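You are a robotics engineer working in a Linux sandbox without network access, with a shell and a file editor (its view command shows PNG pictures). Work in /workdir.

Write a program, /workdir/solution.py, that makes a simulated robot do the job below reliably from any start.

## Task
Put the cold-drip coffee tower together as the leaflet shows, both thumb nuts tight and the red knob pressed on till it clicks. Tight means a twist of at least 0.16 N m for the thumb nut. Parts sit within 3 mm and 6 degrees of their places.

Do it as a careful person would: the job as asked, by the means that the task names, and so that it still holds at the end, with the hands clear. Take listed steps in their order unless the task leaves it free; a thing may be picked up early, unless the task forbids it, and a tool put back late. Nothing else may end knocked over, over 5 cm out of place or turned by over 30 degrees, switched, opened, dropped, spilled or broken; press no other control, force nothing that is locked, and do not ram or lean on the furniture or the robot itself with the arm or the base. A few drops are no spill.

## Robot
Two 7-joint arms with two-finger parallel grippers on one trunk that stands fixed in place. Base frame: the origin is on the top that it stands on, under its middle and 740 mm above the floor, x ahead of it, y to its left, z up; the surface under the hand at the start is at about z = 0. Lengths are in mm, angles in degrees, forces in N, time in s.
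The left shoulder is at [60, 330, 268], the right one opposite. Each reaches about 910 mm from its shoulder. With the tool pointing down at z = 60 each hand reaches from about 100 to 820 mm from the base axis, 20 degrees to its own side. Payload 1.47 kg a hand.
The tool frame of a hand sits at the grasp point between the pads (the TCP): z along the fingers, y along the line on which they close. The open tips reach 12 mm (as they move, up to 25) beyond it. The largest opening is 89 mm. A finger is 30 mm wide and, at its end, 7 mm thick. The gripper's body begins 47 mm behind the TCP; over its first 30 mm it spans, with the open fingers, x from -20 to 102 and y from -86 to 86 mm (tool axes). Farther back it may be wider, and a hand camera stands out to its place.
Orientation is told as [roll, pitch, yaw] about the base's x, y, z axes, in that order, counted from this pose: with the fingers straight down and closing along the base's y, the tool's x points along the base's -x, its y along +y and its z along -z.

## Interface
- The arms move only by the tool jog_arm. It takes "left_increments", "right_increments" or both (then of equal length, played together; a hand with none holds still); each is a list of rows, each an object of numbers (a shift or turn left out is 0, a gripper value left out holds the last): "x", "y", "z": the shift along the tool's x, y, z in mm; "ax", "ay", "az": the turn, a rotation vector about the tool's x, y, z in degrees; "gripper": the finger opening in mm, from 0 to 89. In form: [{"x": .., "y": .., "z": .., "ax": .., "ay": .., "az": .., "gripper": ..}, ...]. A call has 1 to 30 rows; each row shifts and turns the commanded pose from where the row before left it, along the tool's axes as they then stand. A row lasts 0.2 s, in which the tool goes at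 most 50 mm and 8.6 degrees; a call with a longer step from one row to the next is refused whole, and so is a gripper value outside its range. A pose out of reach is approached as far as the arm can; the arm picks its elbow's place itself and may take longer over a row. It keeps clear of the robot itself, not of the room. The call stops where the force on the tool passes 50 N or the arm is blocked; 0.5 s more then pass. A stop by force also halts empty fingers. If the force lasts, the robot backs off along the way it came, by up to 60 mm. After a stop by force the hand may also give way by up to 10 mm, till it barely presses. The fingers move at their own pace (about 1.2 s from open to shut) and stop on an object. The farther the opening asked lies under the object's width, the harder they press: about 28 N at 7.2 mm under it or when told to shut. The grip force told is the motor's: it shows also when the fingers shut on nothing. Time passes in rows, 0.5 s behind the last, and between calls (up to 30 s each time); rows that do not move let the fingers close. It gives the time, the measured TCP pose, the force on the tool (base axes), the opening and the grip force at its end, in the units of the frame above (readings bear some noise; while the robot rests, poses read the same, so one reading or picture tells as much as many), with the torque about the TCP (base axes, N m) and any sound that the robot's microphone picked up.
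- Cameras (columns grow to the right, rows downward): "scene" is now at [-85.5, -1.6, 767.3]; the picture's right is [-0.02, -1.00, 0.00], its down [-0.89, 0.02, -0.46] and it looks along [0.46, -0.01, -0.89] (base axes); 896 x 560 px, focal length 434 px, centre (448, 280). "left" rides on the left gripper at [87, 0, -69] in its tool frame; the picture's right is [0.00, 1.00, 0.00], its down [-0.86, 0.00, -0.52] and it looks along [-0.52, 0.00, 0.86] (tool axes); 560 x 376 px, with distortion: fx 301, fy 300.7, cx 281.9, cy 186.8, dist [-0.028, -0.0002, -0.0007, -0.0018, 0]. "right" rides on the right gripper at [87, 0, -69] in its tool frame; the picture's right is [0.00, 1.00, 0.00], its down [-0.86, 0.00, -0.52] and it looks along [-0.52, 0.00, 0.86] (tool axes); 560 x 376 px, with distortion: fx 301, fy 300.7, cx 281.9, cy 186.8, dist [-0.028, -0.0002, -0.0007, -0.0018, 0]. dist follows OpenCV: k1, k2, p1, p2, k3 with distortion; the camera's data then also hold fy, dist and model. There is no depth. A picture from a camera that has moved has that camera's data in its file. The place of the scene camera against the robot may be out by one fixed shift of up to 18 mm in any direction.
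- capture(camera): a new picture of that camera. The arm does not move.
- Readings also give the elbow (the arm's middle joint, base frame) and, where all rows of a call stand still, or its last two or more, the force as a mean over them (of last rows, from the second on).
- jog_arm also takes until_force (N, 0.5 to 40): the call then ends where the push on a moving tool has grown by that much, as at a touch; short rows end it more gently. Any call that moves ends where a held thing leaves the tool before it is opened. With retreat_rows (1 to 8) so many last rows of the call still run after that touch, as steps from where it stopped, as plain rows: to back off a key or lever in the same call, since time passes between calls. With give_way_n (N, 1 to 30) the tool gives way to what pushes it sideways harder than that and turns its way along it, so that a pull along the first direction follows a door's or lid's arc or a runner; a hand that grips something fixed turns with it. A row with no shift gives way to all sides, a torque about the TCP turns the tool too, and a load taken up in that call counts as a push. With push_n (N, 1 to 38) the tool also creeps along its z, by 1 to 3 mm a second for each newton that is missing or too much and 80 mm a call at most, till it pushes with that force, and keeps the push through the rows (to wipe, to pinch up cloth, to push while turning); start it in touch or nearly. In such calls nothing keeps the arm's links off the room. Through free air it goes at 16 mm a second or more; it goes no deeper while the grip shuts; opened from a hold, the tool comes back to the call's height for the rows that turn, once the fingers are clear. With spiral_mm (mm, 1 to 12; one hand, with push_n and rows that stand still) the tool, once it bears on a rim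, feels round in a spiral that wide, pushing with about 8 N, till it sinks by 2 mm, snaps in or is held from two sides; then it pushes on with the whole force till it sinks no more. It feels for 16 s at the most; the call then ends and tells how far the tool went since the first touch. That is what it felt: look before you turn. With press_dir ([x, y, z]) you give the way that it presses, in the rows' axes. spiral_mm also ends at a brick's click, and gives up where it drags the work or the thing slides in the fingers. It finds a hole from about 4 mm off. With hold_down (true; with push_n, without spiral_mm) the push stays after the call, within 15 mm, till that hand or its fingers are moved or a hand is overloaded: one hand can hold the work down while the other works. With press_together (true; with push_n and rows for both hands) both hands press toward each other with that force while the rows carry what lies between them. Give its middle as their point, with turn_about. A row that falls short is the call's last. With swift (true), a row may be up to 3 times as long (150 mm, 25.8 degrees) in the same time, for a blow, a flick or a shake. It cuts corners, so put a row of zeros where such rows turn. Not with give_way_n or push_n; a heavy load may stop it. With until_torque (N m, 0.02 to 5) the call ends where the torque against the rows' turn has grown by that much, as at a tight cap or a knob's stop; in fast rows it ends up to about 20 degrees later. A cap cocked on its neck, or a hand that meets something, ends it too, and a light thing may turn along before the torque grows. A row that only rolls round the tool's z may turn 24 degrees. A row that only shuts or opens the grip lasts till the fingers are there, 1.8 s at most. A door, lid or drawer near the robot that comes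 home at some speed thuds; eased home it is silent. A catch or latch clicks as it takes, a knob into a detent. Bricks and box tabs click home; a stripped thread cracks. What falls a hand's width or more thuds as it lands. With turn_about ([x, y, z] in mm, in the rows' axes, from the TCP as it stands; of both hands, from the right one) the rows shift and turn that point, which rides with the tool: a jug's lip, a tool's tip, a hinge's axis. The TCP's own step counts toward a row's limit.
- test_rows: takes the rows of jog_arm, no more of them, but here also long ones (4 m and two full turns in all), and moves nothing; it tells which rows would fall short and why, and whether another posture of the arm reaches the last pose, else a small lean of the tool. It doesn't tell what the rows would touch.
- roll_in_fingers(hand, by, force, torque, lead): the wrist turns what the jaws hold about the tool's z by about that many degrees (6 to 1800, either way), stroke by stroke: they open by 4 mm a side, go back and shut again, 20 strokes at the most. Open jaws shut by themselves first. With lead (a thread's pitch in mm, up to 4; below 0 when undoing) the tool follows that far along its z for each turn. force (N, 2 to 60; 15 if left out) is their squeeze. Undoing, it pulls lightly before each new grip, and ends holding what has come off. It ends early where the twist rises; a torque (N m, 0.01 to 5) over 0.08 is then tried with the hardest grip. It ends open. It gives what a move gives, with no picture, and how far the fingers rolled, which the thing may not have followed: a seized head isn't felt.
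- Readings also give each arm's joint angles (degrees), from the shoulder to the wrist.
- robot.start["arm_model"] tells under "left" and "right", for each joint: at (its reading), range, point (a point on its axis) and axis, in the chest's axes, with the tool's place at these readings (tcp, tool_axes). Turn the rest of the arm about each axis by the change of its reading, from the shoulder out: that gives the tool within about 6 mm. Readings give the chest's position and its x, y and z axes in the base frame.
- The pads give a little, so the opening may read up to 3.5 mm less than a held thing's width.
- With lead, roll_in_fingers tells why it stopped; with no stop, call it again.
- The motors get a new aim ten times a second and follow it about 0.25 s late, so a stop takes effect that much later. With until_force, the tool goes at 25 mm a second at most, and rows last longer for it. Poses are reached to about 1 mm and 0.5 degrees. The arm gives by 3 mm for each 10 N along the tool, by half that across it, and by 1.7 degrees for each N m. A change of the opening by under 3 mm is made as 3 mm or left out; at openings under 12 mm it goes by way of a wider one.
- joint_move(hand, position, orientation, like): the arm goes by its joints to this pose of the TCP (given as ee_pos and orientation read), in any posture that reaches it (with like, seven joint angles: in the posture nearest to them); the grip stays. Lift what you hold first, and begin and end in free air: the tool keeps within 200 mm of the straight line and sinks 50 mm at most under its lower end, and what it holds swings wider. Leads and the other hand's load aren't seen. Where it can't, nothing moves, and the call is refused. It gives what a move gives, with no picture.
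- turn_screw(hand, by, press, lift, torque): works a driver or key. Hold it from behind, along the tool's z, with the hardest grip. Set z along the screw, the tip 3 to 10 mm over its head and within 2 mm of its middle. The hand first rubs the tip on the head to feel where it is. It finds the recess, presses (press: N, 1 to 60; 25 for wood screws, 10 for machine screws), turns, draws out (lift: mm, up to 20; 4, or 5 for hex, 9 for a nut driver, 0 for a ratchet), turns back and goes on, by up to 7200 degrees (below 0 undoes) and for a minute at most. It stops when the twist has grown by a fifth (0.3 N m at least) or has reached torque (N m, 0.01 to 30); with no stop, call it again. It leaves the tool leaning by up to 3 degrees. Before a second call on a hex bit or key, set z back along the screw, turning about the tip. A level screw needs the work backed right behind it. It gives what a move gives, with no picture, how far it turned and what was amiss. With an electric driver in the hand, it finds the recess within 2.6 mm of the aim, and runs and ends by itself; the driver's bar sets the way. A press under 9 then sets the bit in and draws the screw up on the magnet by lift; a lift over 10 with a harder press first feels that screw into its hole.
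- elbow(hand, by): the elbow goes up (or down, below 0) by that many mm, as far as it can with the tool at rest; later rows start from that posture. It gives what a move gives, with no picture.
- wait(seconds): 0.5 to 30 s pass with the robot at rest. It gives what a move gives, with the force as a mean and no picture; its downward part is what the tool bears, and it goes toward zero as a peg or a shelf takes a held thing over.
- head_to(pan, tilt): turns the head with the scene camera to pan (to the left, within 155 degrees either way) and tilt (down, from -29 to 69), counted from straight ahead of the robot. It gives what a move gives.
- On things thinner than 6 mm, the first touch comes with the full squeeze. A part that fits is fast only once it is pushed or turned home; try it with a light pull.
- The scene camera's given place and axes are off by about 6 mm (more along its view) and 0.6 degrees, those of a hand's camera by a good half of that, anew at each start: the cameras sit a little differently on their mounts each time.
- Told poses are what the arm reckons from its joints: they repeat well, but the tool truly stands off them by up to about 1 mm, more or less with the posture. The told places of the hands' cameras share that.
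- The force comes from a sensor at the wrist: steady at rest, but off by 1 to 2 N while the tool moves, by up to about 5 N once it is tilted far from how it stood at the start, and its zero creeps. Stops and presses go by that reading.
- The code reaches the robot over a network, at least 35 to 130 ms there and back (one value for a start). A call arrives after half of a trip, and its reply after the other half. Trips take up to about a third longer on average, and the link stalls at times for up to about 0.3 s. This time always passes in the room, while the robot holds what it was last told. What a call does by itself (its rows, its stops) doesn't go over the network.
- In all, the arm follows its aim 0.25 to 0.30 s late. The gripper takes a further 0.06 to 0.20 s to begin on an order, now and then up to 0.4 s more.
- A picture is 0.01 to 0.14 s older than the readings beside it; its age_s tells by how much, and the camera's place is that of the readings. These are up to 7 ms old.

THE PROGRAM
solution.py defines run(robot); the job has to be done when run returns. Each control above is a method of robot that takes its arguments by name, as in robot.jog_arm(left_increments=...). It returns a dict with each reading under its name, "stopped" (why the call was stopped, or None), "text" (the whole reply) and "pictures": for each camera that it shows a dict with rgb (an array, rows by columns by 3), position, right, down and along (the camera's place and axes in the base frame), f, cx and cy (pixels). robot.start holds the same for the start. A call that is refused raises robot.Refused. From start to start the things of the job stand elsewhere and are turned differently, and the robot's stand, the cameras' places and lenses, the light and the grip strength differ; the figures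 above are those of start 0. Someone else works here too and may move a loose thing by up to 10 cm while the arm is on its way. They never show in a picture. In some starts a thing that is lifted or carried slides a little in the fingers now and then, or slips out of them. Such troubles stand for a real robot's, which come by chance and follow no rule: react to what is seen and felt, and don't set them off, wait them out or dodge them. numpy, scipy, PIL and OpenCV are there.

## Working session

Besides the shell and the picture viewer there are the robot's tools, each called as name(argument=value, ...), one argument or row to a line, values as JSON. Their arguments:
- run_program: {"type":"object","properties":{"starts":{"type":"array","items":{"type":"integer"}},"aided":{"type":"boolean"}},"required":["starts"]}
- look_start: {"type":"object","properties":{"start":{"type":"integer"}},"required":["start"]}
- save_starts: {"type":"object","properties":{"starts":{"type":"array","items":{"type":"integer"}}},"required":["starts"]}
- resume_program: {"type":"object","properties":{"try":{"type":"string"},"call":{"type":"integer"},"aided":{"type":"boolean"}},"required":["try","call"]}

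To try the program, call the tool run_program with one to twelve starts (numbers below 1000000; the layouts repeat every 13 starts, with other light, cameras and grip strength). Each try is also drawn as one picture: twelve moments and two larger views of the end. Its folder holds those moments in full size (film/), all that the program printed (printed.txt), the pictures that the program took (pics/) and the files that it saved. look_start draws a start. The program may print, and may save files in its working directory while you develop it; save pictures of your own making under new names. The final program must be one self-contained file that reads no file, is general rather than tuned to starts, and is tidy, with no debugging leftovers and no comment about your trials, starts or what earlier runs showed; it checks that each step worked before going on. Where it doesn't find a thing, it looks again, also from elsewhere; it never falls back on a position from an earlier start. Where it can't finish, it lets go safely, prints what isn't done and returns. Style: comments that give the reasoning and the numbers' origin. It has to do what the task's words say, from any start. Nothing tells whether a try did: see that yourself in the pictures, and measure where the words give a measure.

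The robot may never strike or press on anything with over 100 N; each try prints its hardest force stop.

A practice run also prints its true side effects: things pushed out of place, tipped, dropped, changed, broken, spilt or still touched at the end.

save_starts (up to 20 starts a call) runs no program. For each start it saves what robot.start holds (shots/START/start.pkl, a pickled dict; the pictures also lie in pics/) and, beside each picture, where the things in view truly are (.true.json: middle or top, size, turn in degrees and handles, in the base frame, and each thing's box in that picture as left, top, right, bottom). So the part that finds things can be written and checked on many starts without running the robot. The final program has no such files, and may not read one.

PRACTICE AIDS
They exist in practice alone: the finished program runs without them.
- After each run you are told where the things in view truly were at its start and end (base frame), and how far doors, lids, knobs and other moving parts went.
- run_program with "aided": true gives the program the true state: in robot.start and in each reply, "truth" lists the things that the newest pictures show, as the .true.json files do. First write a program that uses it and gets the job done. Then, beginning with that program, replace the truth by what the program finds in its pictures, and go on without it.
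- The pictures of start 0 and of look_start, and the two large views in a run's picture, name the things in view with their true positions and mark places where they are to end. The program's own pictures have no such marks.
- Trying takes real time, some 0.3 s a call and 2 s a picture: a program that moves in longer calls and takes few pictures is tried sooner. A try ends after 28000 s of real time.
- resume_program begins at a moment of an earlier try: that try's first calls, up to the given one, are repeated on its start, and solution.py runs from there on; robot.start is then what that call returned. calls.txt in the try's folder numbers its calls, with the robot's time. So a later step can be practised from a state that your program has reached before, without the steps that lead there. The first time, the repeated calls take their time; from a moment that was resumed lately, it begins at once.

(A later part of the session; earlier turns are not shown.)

View /workdir/tmp/a.png

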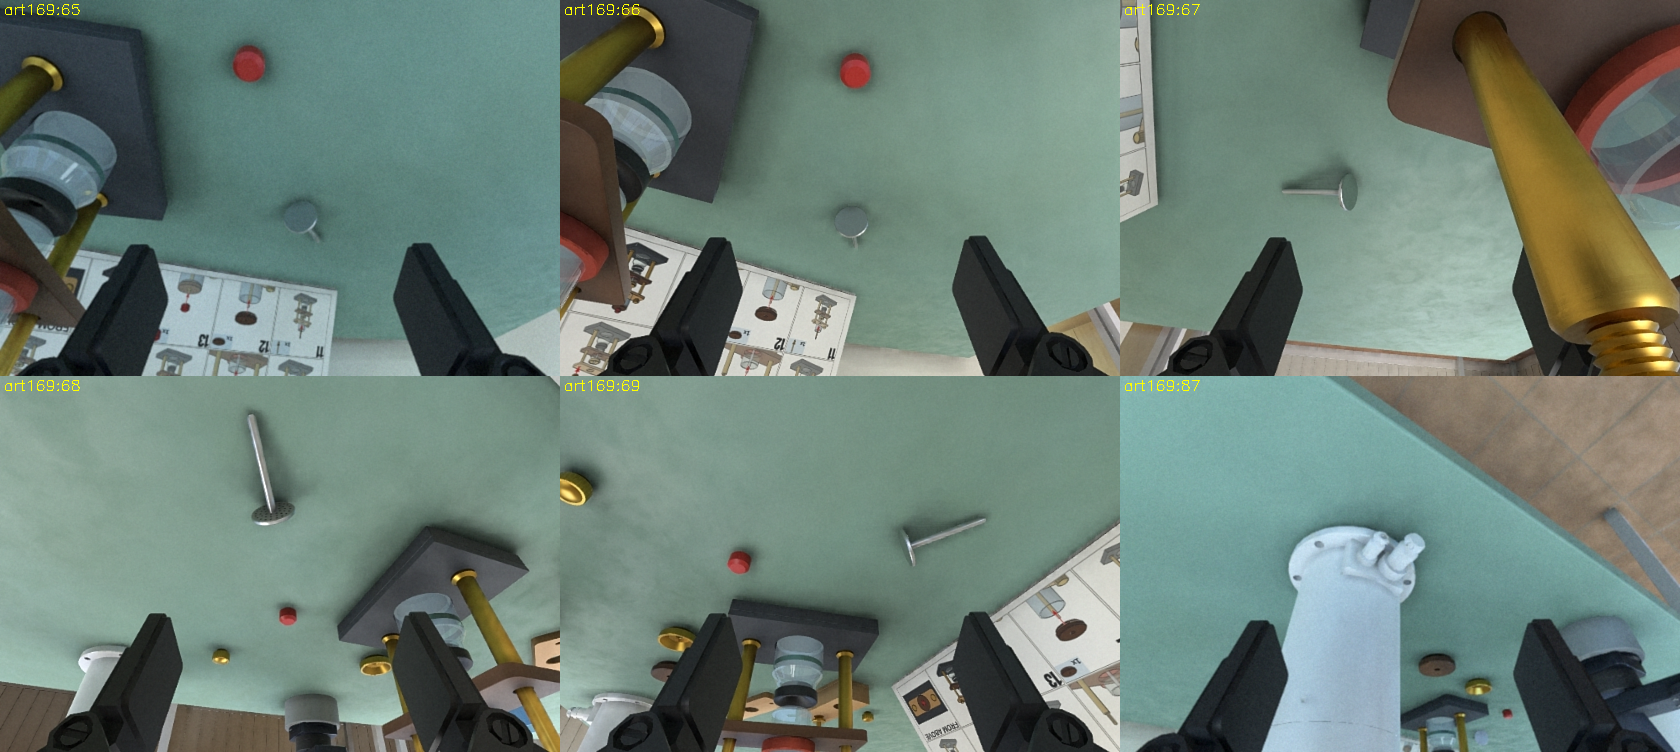

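```bash
cd /workdir; ls; wc -l src/*.py; cat build.sh; ls dev tmp | head -80
```

```text
__pycache__
build.sh
dev
pics
runs
shots
solution.py
src
start0
tmp
    83 src/00_head.py
   200 src/10_shapes.py
   275 src/20_view.py
    95 src/30_search.py
   146 src/35_locate.py
   229 src/40_arm.py
   133 src/50_cell.py
   186 src/60_survey.py
   210 src/70_plan.py
   174 src/75_handle.py
   219 src/80_build.py
   181 src/90_job.py
  2131 total
#!/bin/sh
# sh build.sh [dev [STATE.pkl|- [EXTRA.py]]]
cd /workdir
if [ "$1" = dev ]; then cat src/*.py dev/hook.py > solution.py
  if [ -n "$2" ] && [ "$2" != - ]; then echo "RESUME='$(base64 -w0 $2)'" >> solution.py; fi
  if [ -n "$3" ]; then cat $3 >> solution.py; fi
else cat src/*.py | python3 dev/strip.py > solution.py; fi
python3 -m py_compile solution.py
dev:
base.py
colstat.py
ends.py
hook.py
lg.sh
maps.py
show.py
t_cal.py
t_dims.py
t_held.py
t_loc.py
t_locs.py
t_parts.py
t_plan.py
t_search.py
t_sl2.py
t_slides.py
times.py
v.py
viz.py
wire.py
x_drop.py
x_ins.py
x_self.py

tmp:
50_job_old.py
a.png
a.py
b.png
carafe.png
dish.png
exp.py
l1.txt
l2.txt
o1
o2
p1.txt
p2.txt
plans.py
sheet0.png
sheet1.png
sheet2.png
sheet3.png
src_015
t1.py
t2.py
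t3.py
tank.png
walnut.png
x.py
```

```bash
cd /workdir; cat src/00_head.py src/10_shapes.py
```

```text
"""Assembles the cold-drip coffee tower."""

import collections
import contextlib
import functools
import itertools

import cv2
import numpy as np
from scipy.spatial import ConvexHull
from scipy.spatial.transform import Rotation

UP = np.array([0.0, 0.0, 1.0])
DOWN = np.diag([-1.0, 1.0, -1.0])  # the tool's axes at roll = pitch = yaw = 0
SEE_THROUGH = ("glass", "blue")


def heading(degrees):
    a = np.radians(degrees)
    return np.stack([np.cos(a), np.sin(a), np.zeros_like(a)], -1)


def bearing(v):
    return float(np.degrees(np.arctan2(v[1], v[0])))


def wrap(degrees, period=360):
    return (degrees + period / 2) % period - period / 2


def turn(vector):
    """The rotation matrix of a rotation vector in degrees."""
    return cv2.Rodrigues(np.radians(np.asarray(vector, float)))[0]


def turn_z(degrees):
    return turn(UP * degrees)


def turn_vector(R):
    return Rotation.from_matrix(R).as_rotvec(degrees=True)


def righting(axis):
    """The shortest turn that stands an axis upright."""
    across = np.cross(axis, UP)
    return turn(unit(across) * np.degrees(np.arctan2(length(across), axis[2])))


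def unit(v):
    return v / np.maximum(np.linalg.norm(v, axis=-1, keepdims=True), 1e-9)


def flat(v):
    """A vector's level part."""
    return np.asarray(v, float) * (1, 1, 0)


def length(v):
    return float(np.linalg.norm(v))


def first(row):
    return row[0]


def tool_axes(camera, tilt=0.0):
    """The tool's axes with the fingers down and the camera on the side of that
    bearing; `tilt` swings the fingertips toward the camera's side."""
    return turn_z(camera + 180) @ DOWN @ turn((0, tilt, 0))


def camera_side(R):
    """The bearing of the hand's camera; the closing line gives it at any tilt."""
    return bearing(R[:, 1]) + 90


class Trouble(Exception):
    """Something did not go as planned."""


class Refusal(Trouble):
    """The robot would not take an order; nothing has moved."""


# ---------------------------------------------------------------- shapes

class Solid:
    """An upright prism in its thing's frame: a rectangle of half sizes `half`
    grown by the radius r (r_top at the top), so a cylinder if half is zero.
    `holes` are (x, radius) pairs on its long axis; one sees `through` some."""

    def __init__(self, colour, z0, z1, r, r_top=None, half=(0, 0), at=(0, 0), holes=(), through=False):
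        self.colour, self.z0, self.z1, self.holes, self.through = colour, z0, z1, holes, through
        self.r0, self.r1 = r, r if r_top is None else r_top
        self.half, self.at = np.array(half, float), np.array(at, float)

    def distance(self, pts):
        """Signed distance of points from the surface, below 0 inside."""
        xy = pts[..., :2] - self.at
        z = pts[..., 2]
        q = np.abs(xy) - self.half
        side = np.linalg.norm(np.maximum(q, 0), axis=-1) + np.minimum(q.max(-1), 0)
        side = side - np.interp(z, (self.z0, self.z1), (self.r0, self.r1))
        for x, r in self.holes:
            side = np.maximum(side, r - np.hypot(xy[..., 0] - x, xy[..., 1]))
        lid = np.maximum(self.z0 - z, z - self.z1)
        outside = np.hypot(np.maximum(side, 0), np.maximum(lid, 0))
        return outside + np.minimum(np.maximum(side, lid), 0)

    def outline(self, top, step):
        """Points about `step` apart round the top or foot, and their outward normals."""
        r, z = (self.r1, self.z1) if top else (self.r0, self.z0)
        n = max(2, int(r * np.pi / 2 / step + 0.5))
        signs = np.array([(1, 1), (-1, 1), (-1, -1), (1, -1), (1, 1)]) * self.half
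        pts, normals = [], []
        for k in range(4):
            arc = heading(90 * (k + (np.arange(n) + 0.5) / n))
            m = int(np.linalg.norm(signs[k + 1] - signs[k]) / step)
            along = (np.arange(m)[:, None] + 0.5) / max(m, 1)
            side = np.tile(heading(90 * (k + 1)), (m, 1))
            core = np.vstack([np.tile(signs[k], (n, 1)), signs[k] + along * (signs[k + 1] - signs[k])])
            normals.append(np.vstack([arc, side]))
            pts.append(np.c_[core + self.at, np.full(n + m, z)] + r * normals[-1])
        return np.vstack(pts), np.vstack(normals)

    def hole_outline(self, hole, top, step):
        """Points round a hole's upper or lower rim, and their normals into the hole."""
        x, r = hole
        n = max(16, int(2 * np.pi * r / step))
        out = heading(360 * np.arange(n) / n)
        return np.r_[self.at + (x, 0), self.z1 if top else self.z0] + r * out, -out


def post(x):
    return [Solid("brass", 22.4, 24, 11.2, at=(x, 0)), Solid("brass", 24, 118.3, 7.75, at=(x, 0)),
            Solid("brass", 118.3, 195.5, 5.35, at=(x, 0)), Solid("brass", 195.5, 216.3, 2.93, at=(x, 0))]


def board(colour, holes):
    """A shelf: 10 mm thick, but its outline is that of the 9.3 mm under the chamfer."""
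    return [Solid(colour, 0, 9.3, 8, half=(67, 21), holes=holes, through=True)]


# The kit's sizes, measured in close views from the hand cameras. Every thing's
# frame has its origin under the middle of its foot, x along its length.
POST_X = 58.0
SHAPES = {
    "base": [Solid("black", 0, 22.4, 1, half=(84, 54), holes=[(0, 30)])] + post(-POST_X) + post(POST_X),
    "carafe": [Solid("glass", 0, 28.4, 29), Solid("green", 28.4, 34.9, 29.2, holes=[(0, 28.5)]),
               Solid("glass", 34.9, 41.3, 29.2), Solid("glass", 41.3, 51, 29.2, 22.3),
               Solid("glass", 51, 62, 22.5, holes=[(0, 19.7)])],
    "funnel": [Solid("black", 0, 7, 18.5), Solid("black", 7, 17, 24)],
    "walnut": board("brown", [(-POST_X, 6.1), (0, 21.9), (POST_X, 6.1)]),
    "cylinder": [Solid("glass", 0, 29.5, 21), Solid("red", 29.5, 39.7, 26, holes=[(0, 21)]),
                 Solid("glass", 39.7, 58, 21.2, holes=[(0, 18.8)])],
    "filter": [Solid("white", 0, 2, 17), Solid("white", 2, 72, 3)],
    "dish": [Solid("brass", 0, 6, 17, holes=[(0, 4.4)]), Solid("brass", 6, 15, 22.9, holes=[(0, 20)])],
    "beech": board("beech", [(-POST_X, 3.6), (0, 14.8), (POST_X, 3.6)]),
    "nut": [Solid("brass", 0, 5, 7.7), Solid("brass", 5, 15.1, 11.6), Solid("brass", 15.1, 17.8, 8.5, 4.5)],
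    "tank": [Solid("blue", 0, 19.5, 14), Solid("blue", 19.5, 78, 28.1, holes=[(0, 25.8)])],
    "valve": [Solid("brass", 0, 8, 3.5), Solid("brass", 8, 30, 7.3), Solid("brass", 30, 33, 12.4),
              Solid("brass", 33, 98, 4), Solid("brass", 98, 107.5, 2.45)],
    "lid": [Solid("brown", 0, 6.5, 24.4), Solid("brown", 6.5, 14.5, 28.1, holes=[(0, 4.7)])],
    "knob": [Solid("red", 0, 2.7, 7.3, 9.85), Solid("red", 2.7, 13.2, 9.85), Solid("red", 13.2, 16, 9.85, 7.1)],
    "holder": [Solid("beech", 0, 32, 2, half=(60, 28), holes=[(-25, 15)])],
    # The leaflet leans back on a prop; steps of a staircase stand for its slope.
    "leaflet": [Solid("white", 22 * k, 22 * k + 22, 1, half=(209, 95 - 8 * k), at=(0, 8 * k)) for k in range(12)],
    # The robot's own camera mast: pedestal, plate and the pole that leans back.
    "mast": [Solid("black", 0, 50, 51), Solid("black", 50, 84, 38),
             Solid("black", 84, 101, 4, half=(85, 21), at=(-22, 0))]
            + [Solid("black", z, z + 100, 16, half=(16, 0), at=(16 - 0.13 * z, 0)) for z in range(101, 601, 100)],
    # The flange and column under one of its shoulders.
    "column": [Solid("white", 0, 15, 64), Solid("white", 15, 200, 48), Solid("white", 200, 330, 70)],
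}


class Thing:
    """A shape at a place: position `p` of its foot and rotation `R`."""

    def __init__(self, kind, p, yaw=0.0, R=None, solids=None):
        self.kind, self.p = kind, np.array(p, float)
        self.R = turn_z(yaw) if R is None else R
        self.solids = solids or SHAPES[kind]
        self.height = max(s.z1 for s in self.solids)
        self.is_round = not any(s.half.any() for s in self.solids)
        self.radius = max(np.linalg.norm(np.abs(s.at) + s.half) + max(s.r0, s.r1) for s in self.solids)

    @property
    def yaw(self):
        return bearing(self.R[:, 0])

    @property
    def middle(self):
        return self.p + self.R[:, 2] * self.height / 2

    @property
    def lean(self):
        """Degrees between its axis and the upright."""
        return float(np.degrees(np.arccos(np.clip(self.R[2, 2], -1, 1))))

    @property
    def is_toppled(self):
        """On its side or upside down; a shelf is alike from both sides, and is never taken for that."""
        return self.is_round and self.lean > 45

    @property
    def stands(self):
        """Upright on the table, on a shelf that lies there, or in the holder."""
        return self.lean < 3 and self.p[2] < 12

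    def world(self, pts):
        return np.asarray(pts, float) @ self.R.T + self.p

    def local(self, pts):
        return (np.asarray(pts, float) - self.p) @ self.R

    def moved(self, p, R=None):
        return Thing(self.kind, p, R=self.R if R is None else R, solids=self.solids)

    def seen_from(self, p, R):
        """The thing in the frame of a tool at that pose."""
        return self.moved((self.p - p) @ R, R.T @ self.R)

    def carried_by(self, p, R):
        """The reverse: a thing given in a tool's frame, with the tool at that pose."""
        return self.moved(p + R @ self.p, R @ self.R)

    def distance(self, pts, clear=False, exact=40):
        """Signed distance of world points, a lower bound beyond `exact` mm.
        With `clear`, glass counts as air."""
        local = self.local(pts)
        rough = np.maximum(np.hypot(local[..., 0], local[..., 1]) - self.radius, local[..., 2] - self.height)
        near = rough < exact
        if near.any():
            found = [s.distance(local[near]) for s in self.solids if not (clear and s.colour in SEE_THROUGH)]
            rough[near] = np.min(found, axis=0) if found else exact
        return rough

    def rims(self):
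        """World points round the top and foot of each of its solids."""
        return self.world(np.vstack([s.outline(top, 6)[0] for s in self.solids for top in (False, True)]))


def tip_reach(opening):
    """How far the fingertips stand beyond the TCP (found by touching the table)."""
    return float(np.interp(opening, (0, 15, 30, 45, 60, 75, 89), (24.4, 25.3, 25.0, 23.8, 21.1, 17.5, 12.6)))


def fingers(p, R, opening):
    """The two fingers of a hand at that pose, as a thing that hides others."""
    tip = tip_reach(opening)
    solids = []
    for side in (-1, 1):
        solids += [Solid("black", tip - 12, tip, 0.5, half=(15.5, 3.5), at=(0, side * (opening / 2 + 3.5))),
                   Solid("black", tip - 42, tip - 10, 0.5, half=(15.5, 7.5), at=(0, side * (opening / 2 + 7.5))),
                   Solid("black", -70, tip - 38, 0.5, half=(15.5, 18), at=(0, side * (opening / 2 + 20)))]
    return Thing("fingers", p, R=R, solids=solids)


def box(x, y, z):
    """Points 5 mm apart over the faces of a box, given as three (from, to) pairs."""
    ticks = [np.linspace(a, b, int(abs(b - a) / 5) + 2) for a, b in (x, y, z)]
    pts = np.stack(np.meshgrid(*ticks), -1).reshape(-1, 3)
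    return pts[((pts == pts.min(0)) | (pts == pts.max(0))).any(1)]


@functools.lru_cache(maxsize=None)
def hand_points(opening):
    """The hand's skin in its tool frame, as measured in the other hand's pictures."""
    tip, inner = tip_reach(opening), opening / 2
    knuckle = np.interp(opening, (0, 24, 58, 89), (56, 65, 79, 87))
    knuckle_z = tip - np.interp(opening, (0, 24, 58, 89), (62, 67, 74, 80))
    half = [box((-15.5, 15.5), (inner, inner + 7.5), (tip - 11, tip)),
            box((-16, 16), (inner, inner + 15), (tip - 45, tip - 10))]
    for share in np.linspace(0, 1, 9):
        y, z = inner + 17 + share * (knuckle - inner - 17), tip - 45 + share * (knuckle_z - tip + 45)
        half += [box((-8, 8), (y - 4, y), (z - 4, z + 3))]
    half += [box((-8, 8), (52, knuckle), (knuckle_z - 20, knuckle_z))]
    body = [box((-x, x), (-53, 53), z) for x, z in ((21, (-77, -47)), (30, (-105, -77)), (37, (-160, -105)))]
    camera = [box((-57, -30), (-18, 18), (-121, -79)), box((78, 114), (-14, 14), (-102, -66))]
    camera += [box((x, x + 4), (-6, 6), (0.62 * x - 152, 0.62 * x - 136)) for x in range(37, 80, 6)]
    return np.vstack(half + [pts * (1, -1, 1) for pts in half] + body + camera)
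```

```bash
cd /workdir; cat src/20_view.py src/30_search.py
```

```text
# ---------------------------------------------------------------- pictures

# Colours as log(red/green), log(blue/green) and log(brightness), each counted
# from the table's own, which takes out the light and the camera's colour cast:
# middle and spread, as sampled from the parts.
COLOURS = {
    "table": ((0.0, 0.0, -0.1), (0.035, 0.035, 0.35)),
    "glass": ((0.065, 0.085, 0.0), (0.035, 0.035, 0.2)),
    "white": ((0.19, 0.10, 0.2), (0.05, 0.06, 0.25)),
    "black": ((0.19, 0.13, -1.0), (0.09, 0.09, 0.4)),
    "brown": ((0.52, -0.10, -0.75), (0.12, 0.09, 0.3)),
    "beech": ((0.46, -0.29, -0.1), (0.08, 0.08, 0.25)),
    "brass": ((0.47, -0.95, -0.55), (0.14, 0.35, 0.5)),
    "red": ((1.15, 0.0, -0.45), (0.28, 0.15, 0.3)),
    "green": ((-0.12, 0.0, -0.4), (0.03, 0.04, 0.2)),
    "blue": ((-0.05, 0.27, -0.2), (0.08, 0.08, 0.22)),
}
TABLE_RGB = np.array([120.0, 145.0, 127.0])


class View:
    """A picture with its camera's pose (`eye`, and `axes` as columns)."""

    def __init__(self, picture, near=()):
        self.rgb = picture["rgb"]
        self.size = np.array(self.rgb.shape[1::-1])
        self.told_eye = np.array(picture["position"], float)
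        told = np.array([picture[k] for k in ("right", "down", "along")], float).T
        self.told_axes = Rotation.from_matrix(told).as_matrix()
        self.told_focal = np.array([picture["f"], picture.get("fy", picture["f"])], float)
        self.centre = np.array([picture["cx"], picture["cy"]], float)
        self.dist = np.array(picture.get("dist", np.zeros(5)), float)
        self.near = list(near)  # the robot's own parts that hide things
        self.correct(np.zeros(7))
        self.classify()

    def correct(self, mount):
        """Applies a mount error: shift (mm) and turn (degrees) in the camera's
        own axes, and the focal length's error (percent)."""
        self.eye = self.told_eye + self.told_axes @ mount[:3]
        self.axes = self.told_axes @ turn(mount[3:6])
        self.focal = self.told_focal * (1 + mount[6] / 100)

    def classify(self):
        """Balances the picture on the green table and gives each pixel's odds for each colour."""
        soft = cv2.GaussianBlur(self.rgb.astype(np.float32), (0, 0), 0.7) + 6
        few = cv2.resize(soft, None, fx=0.25, fy=0.25, interpolation=cv2.INTER_AREA).reshape(-1, 3)
        u, v = np.log(few[:, 0] / few[:, 1]), np.log(few[:, 2] / few[:, 1])
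        green = (u + v < -0.17) & (u < -0.05) & (v < 0) & (v > -0.35) & (few[:, 1] > 60)
        table = np.median(few[green], axis=0) if green.sum() > 50 else TABLE_RGB
        self.even = (self.rgb * (TABLE_RGB / table)).astype(np.float32)
        log = np.log(soft / table.astype(np.float32))
        self.tint = np.dstack([log[..., 0] - log[..., 1], log[..., 2] - log[..., 1], log.mean(2)])
        odds = {}
        for name, (middle, spread) in COLOURS.items():
            off = (self.tint - np.float32(middle)) / np.float32(spread)
            odds[name] = (1 + np.einsum("ijk,ijk->ij", off, off) / 6) ** -4.5
        total = sum(odds.values()) + 0.002
        self.odds = {name: o / total for name, o in odds.items()}

    def project(self, pts):
        cam = (np.asarray(pts, float) - self.eye) @ self.axes
        depth = np.maximum(cam[..., 2], 1.0)
        # The clip keeps points far outside the picture from folding back into it.
        x, y = np.clip(cam[..., 0] / depth, -2.2, 2.2), np.clip(cam[..., 1] / depth, -2.2, 2.2)
        k1, k2, p1, p2, k3 = self.dist
        r = x * x + y * y
        gain = 1 + r * (k1 + r * (k2 + r * k3))
        bent = np.stack([x * gain + 2 * p1 * x * y + p2 * (r + 2 * x * x),
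                         y * gain + p1 * (r + 2 * y * y) + 2 * p2 * x * y], -1)
        return bent * self.focal + self.centre

    def on_level(self, px, z):
        """Where the rays of pixels meet the level z."""
        px = (np.asarray(px, float).reshape(-1, 1, 2) - self.centre) / self.focal
        rays = np.c_[cv2.undistortPoints(px, np.eye(3), self.dist)[:, 0], np.ones(len(px))] @ self.axes.T
        return self.eye + rays * ((z - self.eye[2]) / np.minimum(rays[:, 2], -1e-3))[:, None]

    def shows(self, px, margin=0):
        return np.all((px >= margin) & (px <= self.size - 1 - margin), axis=-1)

    def sample(self, image, px):
        px = px.astype(np.float32)
        return cv2.remap(image, px[..., 0], px[..., 1], cv2.INTER_LINEAR, borderMode=cv2.BORDER_REPLICATE)

    def cover(self, things):
        """A picture that is 1 where these things show, else 0."""
        mask = np.zeros(self.size[::-1], np.uint8)
        for thing in things:
            for solid in thing.solids:
                pts = thing.world(np.vstack([solid.outline(top, 12)[0] for top in (False, True)]))
                pts = pts[(pts - self.eye) @ self.axes[:, 2] > 15]
                if len(pts) > 2:
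                    cv2.fillConvexPoly(mask, cv2.convexHull(self.project(pts).round().astype(np.int32)), 1)
        return cv2.dilate(mask, np.ones((3, 3))).astype(np.float32)

    def share(self, colour, thing, others):
        """How much of a thing's outline has that colour; 0 if too little of it is in sight."""
        own = self.cover([thing])
        seen = own * (1 - self.cover(others + self.near))
        if not self.shows(self.project(thing.middle)) or seen.sum() < max(0.4 * own.sum(), 40):
            return 0.0
        return float((self.odds[colour] * seen).sum() / seen.sum())

    def hidden(self, pts, things):
        """Which points have one of the things between them and the camera."""
        steps = 1.5 + np.r_[np.arange(0, 20, 1.5), np.arange(20, 260, 4.0)]
        gap = np.linalg.norm(self.eye - pts, axis=1, keepdims=True)
        way = pts[:, None] + unit(self.eye - pts)[:, None] * np.minimum(steps, gap)[..., None]
        blocked = np.zeros(len(pts), bool)
        for thing in things + self.near:
            blocked |= (thing.distance(way, clear=True) < -0.15).any(1)
        return blocked


# ---------------------------------------------------------------- fine fit on edges

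def solid_edges(solid, solids, eye, focal):
    """The edges that one of a thing's solids shows to an eye, in the thing's frame. Each is
    its points, their directions along it, those away from the solid, and whether it rims a hole."""
    step = 2 * np.linalg.norm(eye - np.r_[solid.at, solid.z1]) / focal
    slope = (solid.r0 - solid.r1) / (solid.z1 - solid.z0)
    in_sight = (eye[2] < solid.z0, eye[2] > solid.z1)  # the faces at its foot and top
    for top in (False, True):
        if top and any(s.colour == solid.colour and s.z0 == solid.z1 and s.r0 > solid.r1 + 1 for s in solids):
            continue
        p, n = solid.outline(top, step)
        facing = np.einsum("ij,ij->i", unit(n + slope * UP), unit(eye - p))
        # Glass and brass show the whole rim of such a face. A wall seen at a grazing
        # angle mirrors the room, and its two edges get mixed up.
        keep = ((facing < 0) | (solid.colour in SEE_THROUGH + ("brass",))) if in_sight[top] else facing > 0.2
        yield p[keep], np.cross(UP, n[keep]), n[keep], False
    if not solid.half.any() and solid.z1 - solid.z0 > 2.5:
        rel = eye - np.r_[solid.at, solid.z0]
        cosine = (solid.r0 - slope * rel[2]) / max(np.hypot(*rel[:2]), 1e-6)
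        n = max(1, int((solid.z1 - solid.z0) / step / 2))
        share = (np.arange(n)[:, None] + 0.5) / n
        for side in (-1, 1) if abs(cosine) < 0.95 else ():
            out = heading(bearing(rel) + side * np.degrees(np.arccos(cosine)))
            low = np.r_[solid.at, solid.z0] + solid.r0 * out
            rise = np.r_[solid.at, solid.z1] + solid.r1 * out - low
            yield low + share * rise, np.tile(unit(rise), (n, 1)), np.tile(out, (n, 1)), False
    for hole, top in itertools.product(solid.holes, (True, False) if solid.through else (True,)):
        p, n = solid.hole_outline(hole, top, step)
        # Of a through hole only the outline counts: its upper rim is chamfered.
        keep = ((np.einsum("ij,ij->i", n, eye - p) > 0) != in_sight[top]) | (not solid.through)
        yield p[keep], np.cross(UP, n[keep]), n[keep], True


def model_edges(thing, view, others):
    """A thing's visible edge points in its own frame, with their normals in the
    picture (pointing off the thing), their solids' numbers and their weights."""
    eye = thing.local(view.eye)
    # The points of one edge err alike, so those of a long edge count less each.
    edges = [(p, along, away, np.full((len(p), 3), (i, min(1, (12 / len(p)) ** 0.5), of_hole)))
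             for i, s in enumerate(thing.solids)
             for p, along, away, of_hole in solid_edges(s, thing.solids, eye, view.focal[0]) if len(p)]
    pts, along, away, tags = (np.vstack(column) for column in zip(*edges))
    owner = tags[:, 0].astype(int)
    px = view.project(thing.world(pts))
    normal = unit(view.project(thing.world(pts + 0.1 * along)) - px)[:, ::-1] * (1, -1)
    outward = np.einsum("ij,ij->i", normal, view.project(thing.world(pts + 0.1 * away)) - px)
    normal *= np.sign(outward)[:, None]
    keep = view.shows(px, 4)
    # Behind a point a little off an outer edge must not lie the same material, or
    # there is no contrast to go by; and the point must see the camera.
    beside = pts + 0.6 * away
    behind = beside[:, None] + unit(beside - eye)[:, None] * np.r_[0, 2, 4, 7, 10, 14:130:6][:, None]
    colours = np.array([s.colour for s in thing.solids])[owner]
    for i, solid in enumerate(thing.solids):
        same = keep & (colours == solid.colour) & (owner != i) & (tags[:, 2] == 0)
        if solid.colour not in SEE_THROUGH and same.any():
            keep[same] = (solid.distance(behind[same]) > 0).all(1)
    keep[keep] = ~view.hidden(thing.world(pts[keep] + 0.3 * away[keep]), others + [thing])
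    model_edges.away = away[keep]
    return pts[keep], normal[keep], owner[keep], tags[keep, 1]


def measure_edges(view, px, normal, colour, reach):
    """Looks along the normals, `reach` pixels each way, for the border of a
    colour. Gives its offsets and a weight from 0 to 1 for their clearness."""
    steps = np.arange(-reach - 3, reach + 3.01, 0.5)
    line = px[:, None] + normal[:, None] * steps[:, None]
    side = normal[:, None, ::-1] * (1, -1)
    profile = sum(view.sample(view.even, line + k * side) for k in (-1, 0, 1)) / 3
    change = profile[:, 2:] - profile[:, :-2]
    if colour in ("brass", "red", "blue"):
        # Curved, shiny things change in brightness near their border, so a
        # change along their own colour counts little.
        u, v, _ = COLOURS[colour][0]
        own = unit(TABLE_RGB * np.exp([u, 0, v]))
        change = change - 0.8 * (change @ own)[..., None] * own
    strength = np.linalg.norm(change, axis=2)[:, 3:-3]
    odds = view.sample(view.odds[colour], line)
    border = np.clip(odds[:, :-8] - odds[:, 8:], 0, 1)
    steps = steps[4:-4]
    score = strength * np.exp(-0.5 * (steps / reach) ** 2) * (border + (0.02 if reach > 3 else 0.5))
    rows = np.arange(len(px))[:, None]
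    best = np.clip(score.argmax(1), 2, len(steps) - 3)[:, None]
    best = best - 1 + strength[rows, best + np.arange(-1, 2)].argmax(1)[:, None]
    a, b, c = strength[rows, best + np.arange(-1, 2)].T
    peak = (b >= a) & (b >= c)
    offset = steps[best[:, 0]] + 0.25 * np.clip((a - c) / np.minimum(a - 2 * b + c, -1e-6), -1, 1)
    full = 6.0 if colour in SEE_THROUGH else 14.0
    return offset, peak * np.clip(b / full - 0.3, 0, 1)


LAST = []


def fit(free, views, others=(), mount=None, reaches=(9, 6, 3, 2, 2), least=20):
    """Moves things until their edges lie on those of the pictures.

    `free` pairs each thing with how far it may be off: mm along and degrees
    about its own axes. With `mount`, the camera's mount error is fitted too, in
    place. Gives, for each thing, the share of its edge points that were found,
    counted from `least` of them if fewer are in sight."""
    spread = np.concatenate([np.asarray(s, float) for _, s in free] + [[4, 4, 4, 0.6, 0.6, 0.6, 0.3]])
    if mount is None:
        spread[-7:] = 0
    total = np.zeros(len(spread))
    if mount is not None:
        total[-7:] = mount
    things = [thing for thing, _ in free]
    for reach in reaches:
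        rows, offsets, weights, source = [], [], [], []
        LAST.clear()
        for view, (k, thing) in itertools.product(views, enumerate(things)):
            rest = [t for t in things + list(others) if t is not thing]
            pts, normal, owner, worth = model_edges(thing, view, rest)
            if not len(pts):
                continue
            world = thing.world(pts)
            px = view.project(world)
            offset, weight = np.zeros(len(px)), np.zeros(len(px))
            colours = np.array([thing.solids[i].colour for i in owner])
            for colour in set(colours):
                m = colours == colour
                offset[m], weight[m] = measure_edges(view, px[m], normal[m], colour, reach)
            # How far each point moves along its normal for 1 mm along x, y and z.
            slope = np.stack([np.einsum("ij,ij->i", normal, view.project(world + 0.01 * e) - px) * 100
                              for e in np.eye(3)], 1)
            row = np.zeros((len(px), len(spread)))
            own = slope @ thing.R
            row[:, 6 * k:6 * k + 6] = np.c_[own, np.radians(np.cross(pts, own))]
            row[:, -7:] = np.c_[-slope @ view.told_axes, -np.radians(np.cross(world - view.eye, slope)) @ view.axes,
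                                np.einsum("ij,ij->i", normal, px - view.centre) / 100]
            rows.append(row), offsets.append(offset), weights.append(weight * worth), source.append(np.full(len(px), k))
            LAST.append((view, thing, pts, owner, model_edges.away, own, colours))
        if not rows:
            return [0.0] * len(things)
        rows, offsets, weights, source = map(np.concatenate, (rows, offsets, weights, source))
        # Neighbouring points err alike, so each counts as if it were good to 1.5 px only.
        scaled = rows * spread / 1.5
        prior = np.divide(total, spread, out=np.zeros_like(total), where=spread > 0)
        step = np.zeros(len(spread))
        for cut in np.geomspace(1.5 * reach, max(0.9, 0.4 * reach), 6):
            miss = offsets - rows @ (step * spread)
            w = weights * np.clip(1 - (miss / cut) ** 2, 0, 1) ** 2
            step = np.linalg.solve(scaled.T @ (scaled * w[:, None]) + np.eye(len(spread)),
                                   scaled.T @ (w * offsets / 1.5) - prior)
        step *= spread
        total += step
        for k, thing in enumerate(things):
            thing.p = thing.p + thing.R @ step[6 * k:6 * k + 3]
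            thing.R = thing.R @ turn(step[6 * k + 3:6 * k + 6])
        if mount is not None:
            mount[:] = total[-7:]
            for view in views:
                view.correct(mount)
    found = (np.abs(offsets - rows @ step) < 0.8) & (weights > 0.05)
    fit.last = (rows, offsets - rows @ step, weights, source, spread, total)
    return [float(found[source == k].sum() / max((source == k).sum(), least)) for k in range(len(things))]


# ---------------------------------------------------------------- search

def cut(colour, z, r, half=(0, 0), holes=()):
    """A level cut through a thing: its colour and height, its outline, and the
    outline of the band round it, in which that colour is not expected."""
    return colour, z, Solid(colour, -1e3, 1e3, r, half=half, holes=holes), Solid(colour, -1e3, 1e3, r + 12, half=half)


def leaflet_cut(z, front):
    """A strip of the leaflet's sloping face; it has a border only at its ends and under its foot."""
    middle = 0.73 * z - 81
    return ("white", z, Solid("white", -1e3, 1e3, 0, half=(209, 14), at=(0, middle)),
            Solid("white", -1e3, 1e3, 0, half=(270, 14 + front / 2), at=(0, middle - front / 2)))


# What to look for. A tall thing is cut twice: only at its true place do both cuts fit.
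CUTS = {
    "leaflet": [leaflet_cut(0, 20), leaflet_cut(0, 20), leaflet_cut(50, 0), leaflet_cut(100, 0)],
    "base": [cut("black", 4, 1, (84, 54)), cut("black", 22, 1, (84, 54))],
    "carafe": [cut("glass", 3, 29), cut("glass", 45, 27), cut("glass", 62, 23)],
    "funnel": [cut("black", 12, 24)],
    "walnut": [cut("brown", 7, 8, (67, 21), [(0, 20)])],
    "cylinder": [cut("red", 35, 26, holes=[(0, 19)])],
    "filter": [cut("white", 1, 17)],
    "dish": [cut("brass", 12, 23)],
    "beech": [cut("beech", 7, 8, (67, 21), [(0, 13)])],
    "nut": [cut("brass", 12, 11.7)],
    "tank": [cut("blue", 21, 28), cut("blue", 77, 28)],
    "lid": [cut("brown", 12, 28)],
    "knob": [cut("red", 7, 10)],
    "holder": [cut("beech", 3, 2, (60, 28)), cut("beech", 31, 2, (60, 28))],
}
CELL = 2.5  # mm; about a pixel of the scene camera


class Map:
    """Pictures laid over each other on the table, within `reach` mm of a middle."""

    def __init__(self, views, middle=(400, 0), reach=(560, 720)):
        self.views = views
        ticks = [np.arange(m - r, m + r, CELL) for m, r in zip(middle, np.broadcast_to(reach, 2))]
        self.grid = np.stack(np.meshgrid(*ticks, [0.0], indexing="ij"), -1)[:, :, 0]
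        self.pixels = {}

    def evidence(self, colour, z, masks):
        """For each cell of the level z: 1 if it has that colour, -1 if one sees the
        table through it, 0 if it is hidden. One view's say is enough for 0.8."""
        if z not in self.pixels:
            coarse = self.grid[::4, ::4] + z * UP
            size = (4 * coarse.shape[1], 4 * coarse.shape[0])
            self.pixels[z] = [cv2.resize(view.project(coarse + (1.5 * CELL, 1.5 * CELL, 0)).astype(np.float32), size)
                              [:self.grid.shape[0], :self.grid.shape[1]] for view in self.views]
        votes = np.zeros(self.grid.shape[:2] + (2,), np.float32)
        for view, px, mask in zip(self.views, self.pixels[z], masks):
            odds = np.dstack([view.odds[colour] * mask, view.odds["table"] * mask])
            votes += cv2.remap(odds, px, None, cv2.INTER_LINEAR)
        return (votes[..., 0] - votes[..., 1]) / (votes.sum(2) + 0.25)

    @staticmethod
    def patterns(inner, outer, yaw):
        """Weights for the mean inside an outline and for that in the band round it."""
        n = int((length(np.abs(outer.at) + outer.half) + outer.r0) / CELL) + 1
        ticks = CELL * np.arange(-n, n + 1)
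        pts = np.stack(np.meshgrid(ticks, ticks, [0.0], indexing="ij"), -1)[:, :, 0] @ turn_z(yaw)
        gap = inner.distance(pts)
        inside = np.clip(0.5 - gap / CELL, 0, 1)
        band = np.clip(np.minimum(gap - 1.5, -outer.distance(pts)) / CELL, 0, 1)
        return np.float32(inside / inside.sum()), np.float32(band / band.sum())

    def best(self, kind, known):
        """The likeliest place for a thing among the known ones, and its score from
        0 to 1: its colour must show inside its outline, and the table round it."""
        thing = Thing(kind, (0, 0, 0))
        masks = [1 - view.cover(known + view.near) for view in self.views]
        layers = [(self.evidence(colour, z, masks), inner, outer) for colour, z, inner, outer in CUTS[kind]]
        free = np.ones(self.grid.shape[:2], np.float32)
        for other in known:
            # Parts may stand on a shelf, but not in anything else.
            if other.height > 10 or not thing.is_round:
                free[other.distance(self.grid + 3 * UP) < 5] = 0

        def at_yaw(yaw):
            inside, band = np.mean([[cv2.filter2D(layer, -1, weights, borderType=cv2.BORDER_CONSTANT)
                                     for weights in self.patterns(inner, outer, yaw)]
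                                    for layer, inner, outer in layers], axis=0)
            score = free * np.sqrt(np.maximum(inside, 0) * np.maximum(-band, 0))
            return float(score.max()), yaw, np.unravel_index(score.argmax(), score.shape)

        found = at_yaw(0.0)
        if not thing.is_round:
            found = max(map(at_yaw, np.arange(0, 360 if kind == "leaflet" else 180, 10.0)))
            found = max(map(at_yaw, found[1] + np.arange(-4, 4.1, 2)))
        return found[0], Thing(kind, self.grid[found[2]], found[1])
```

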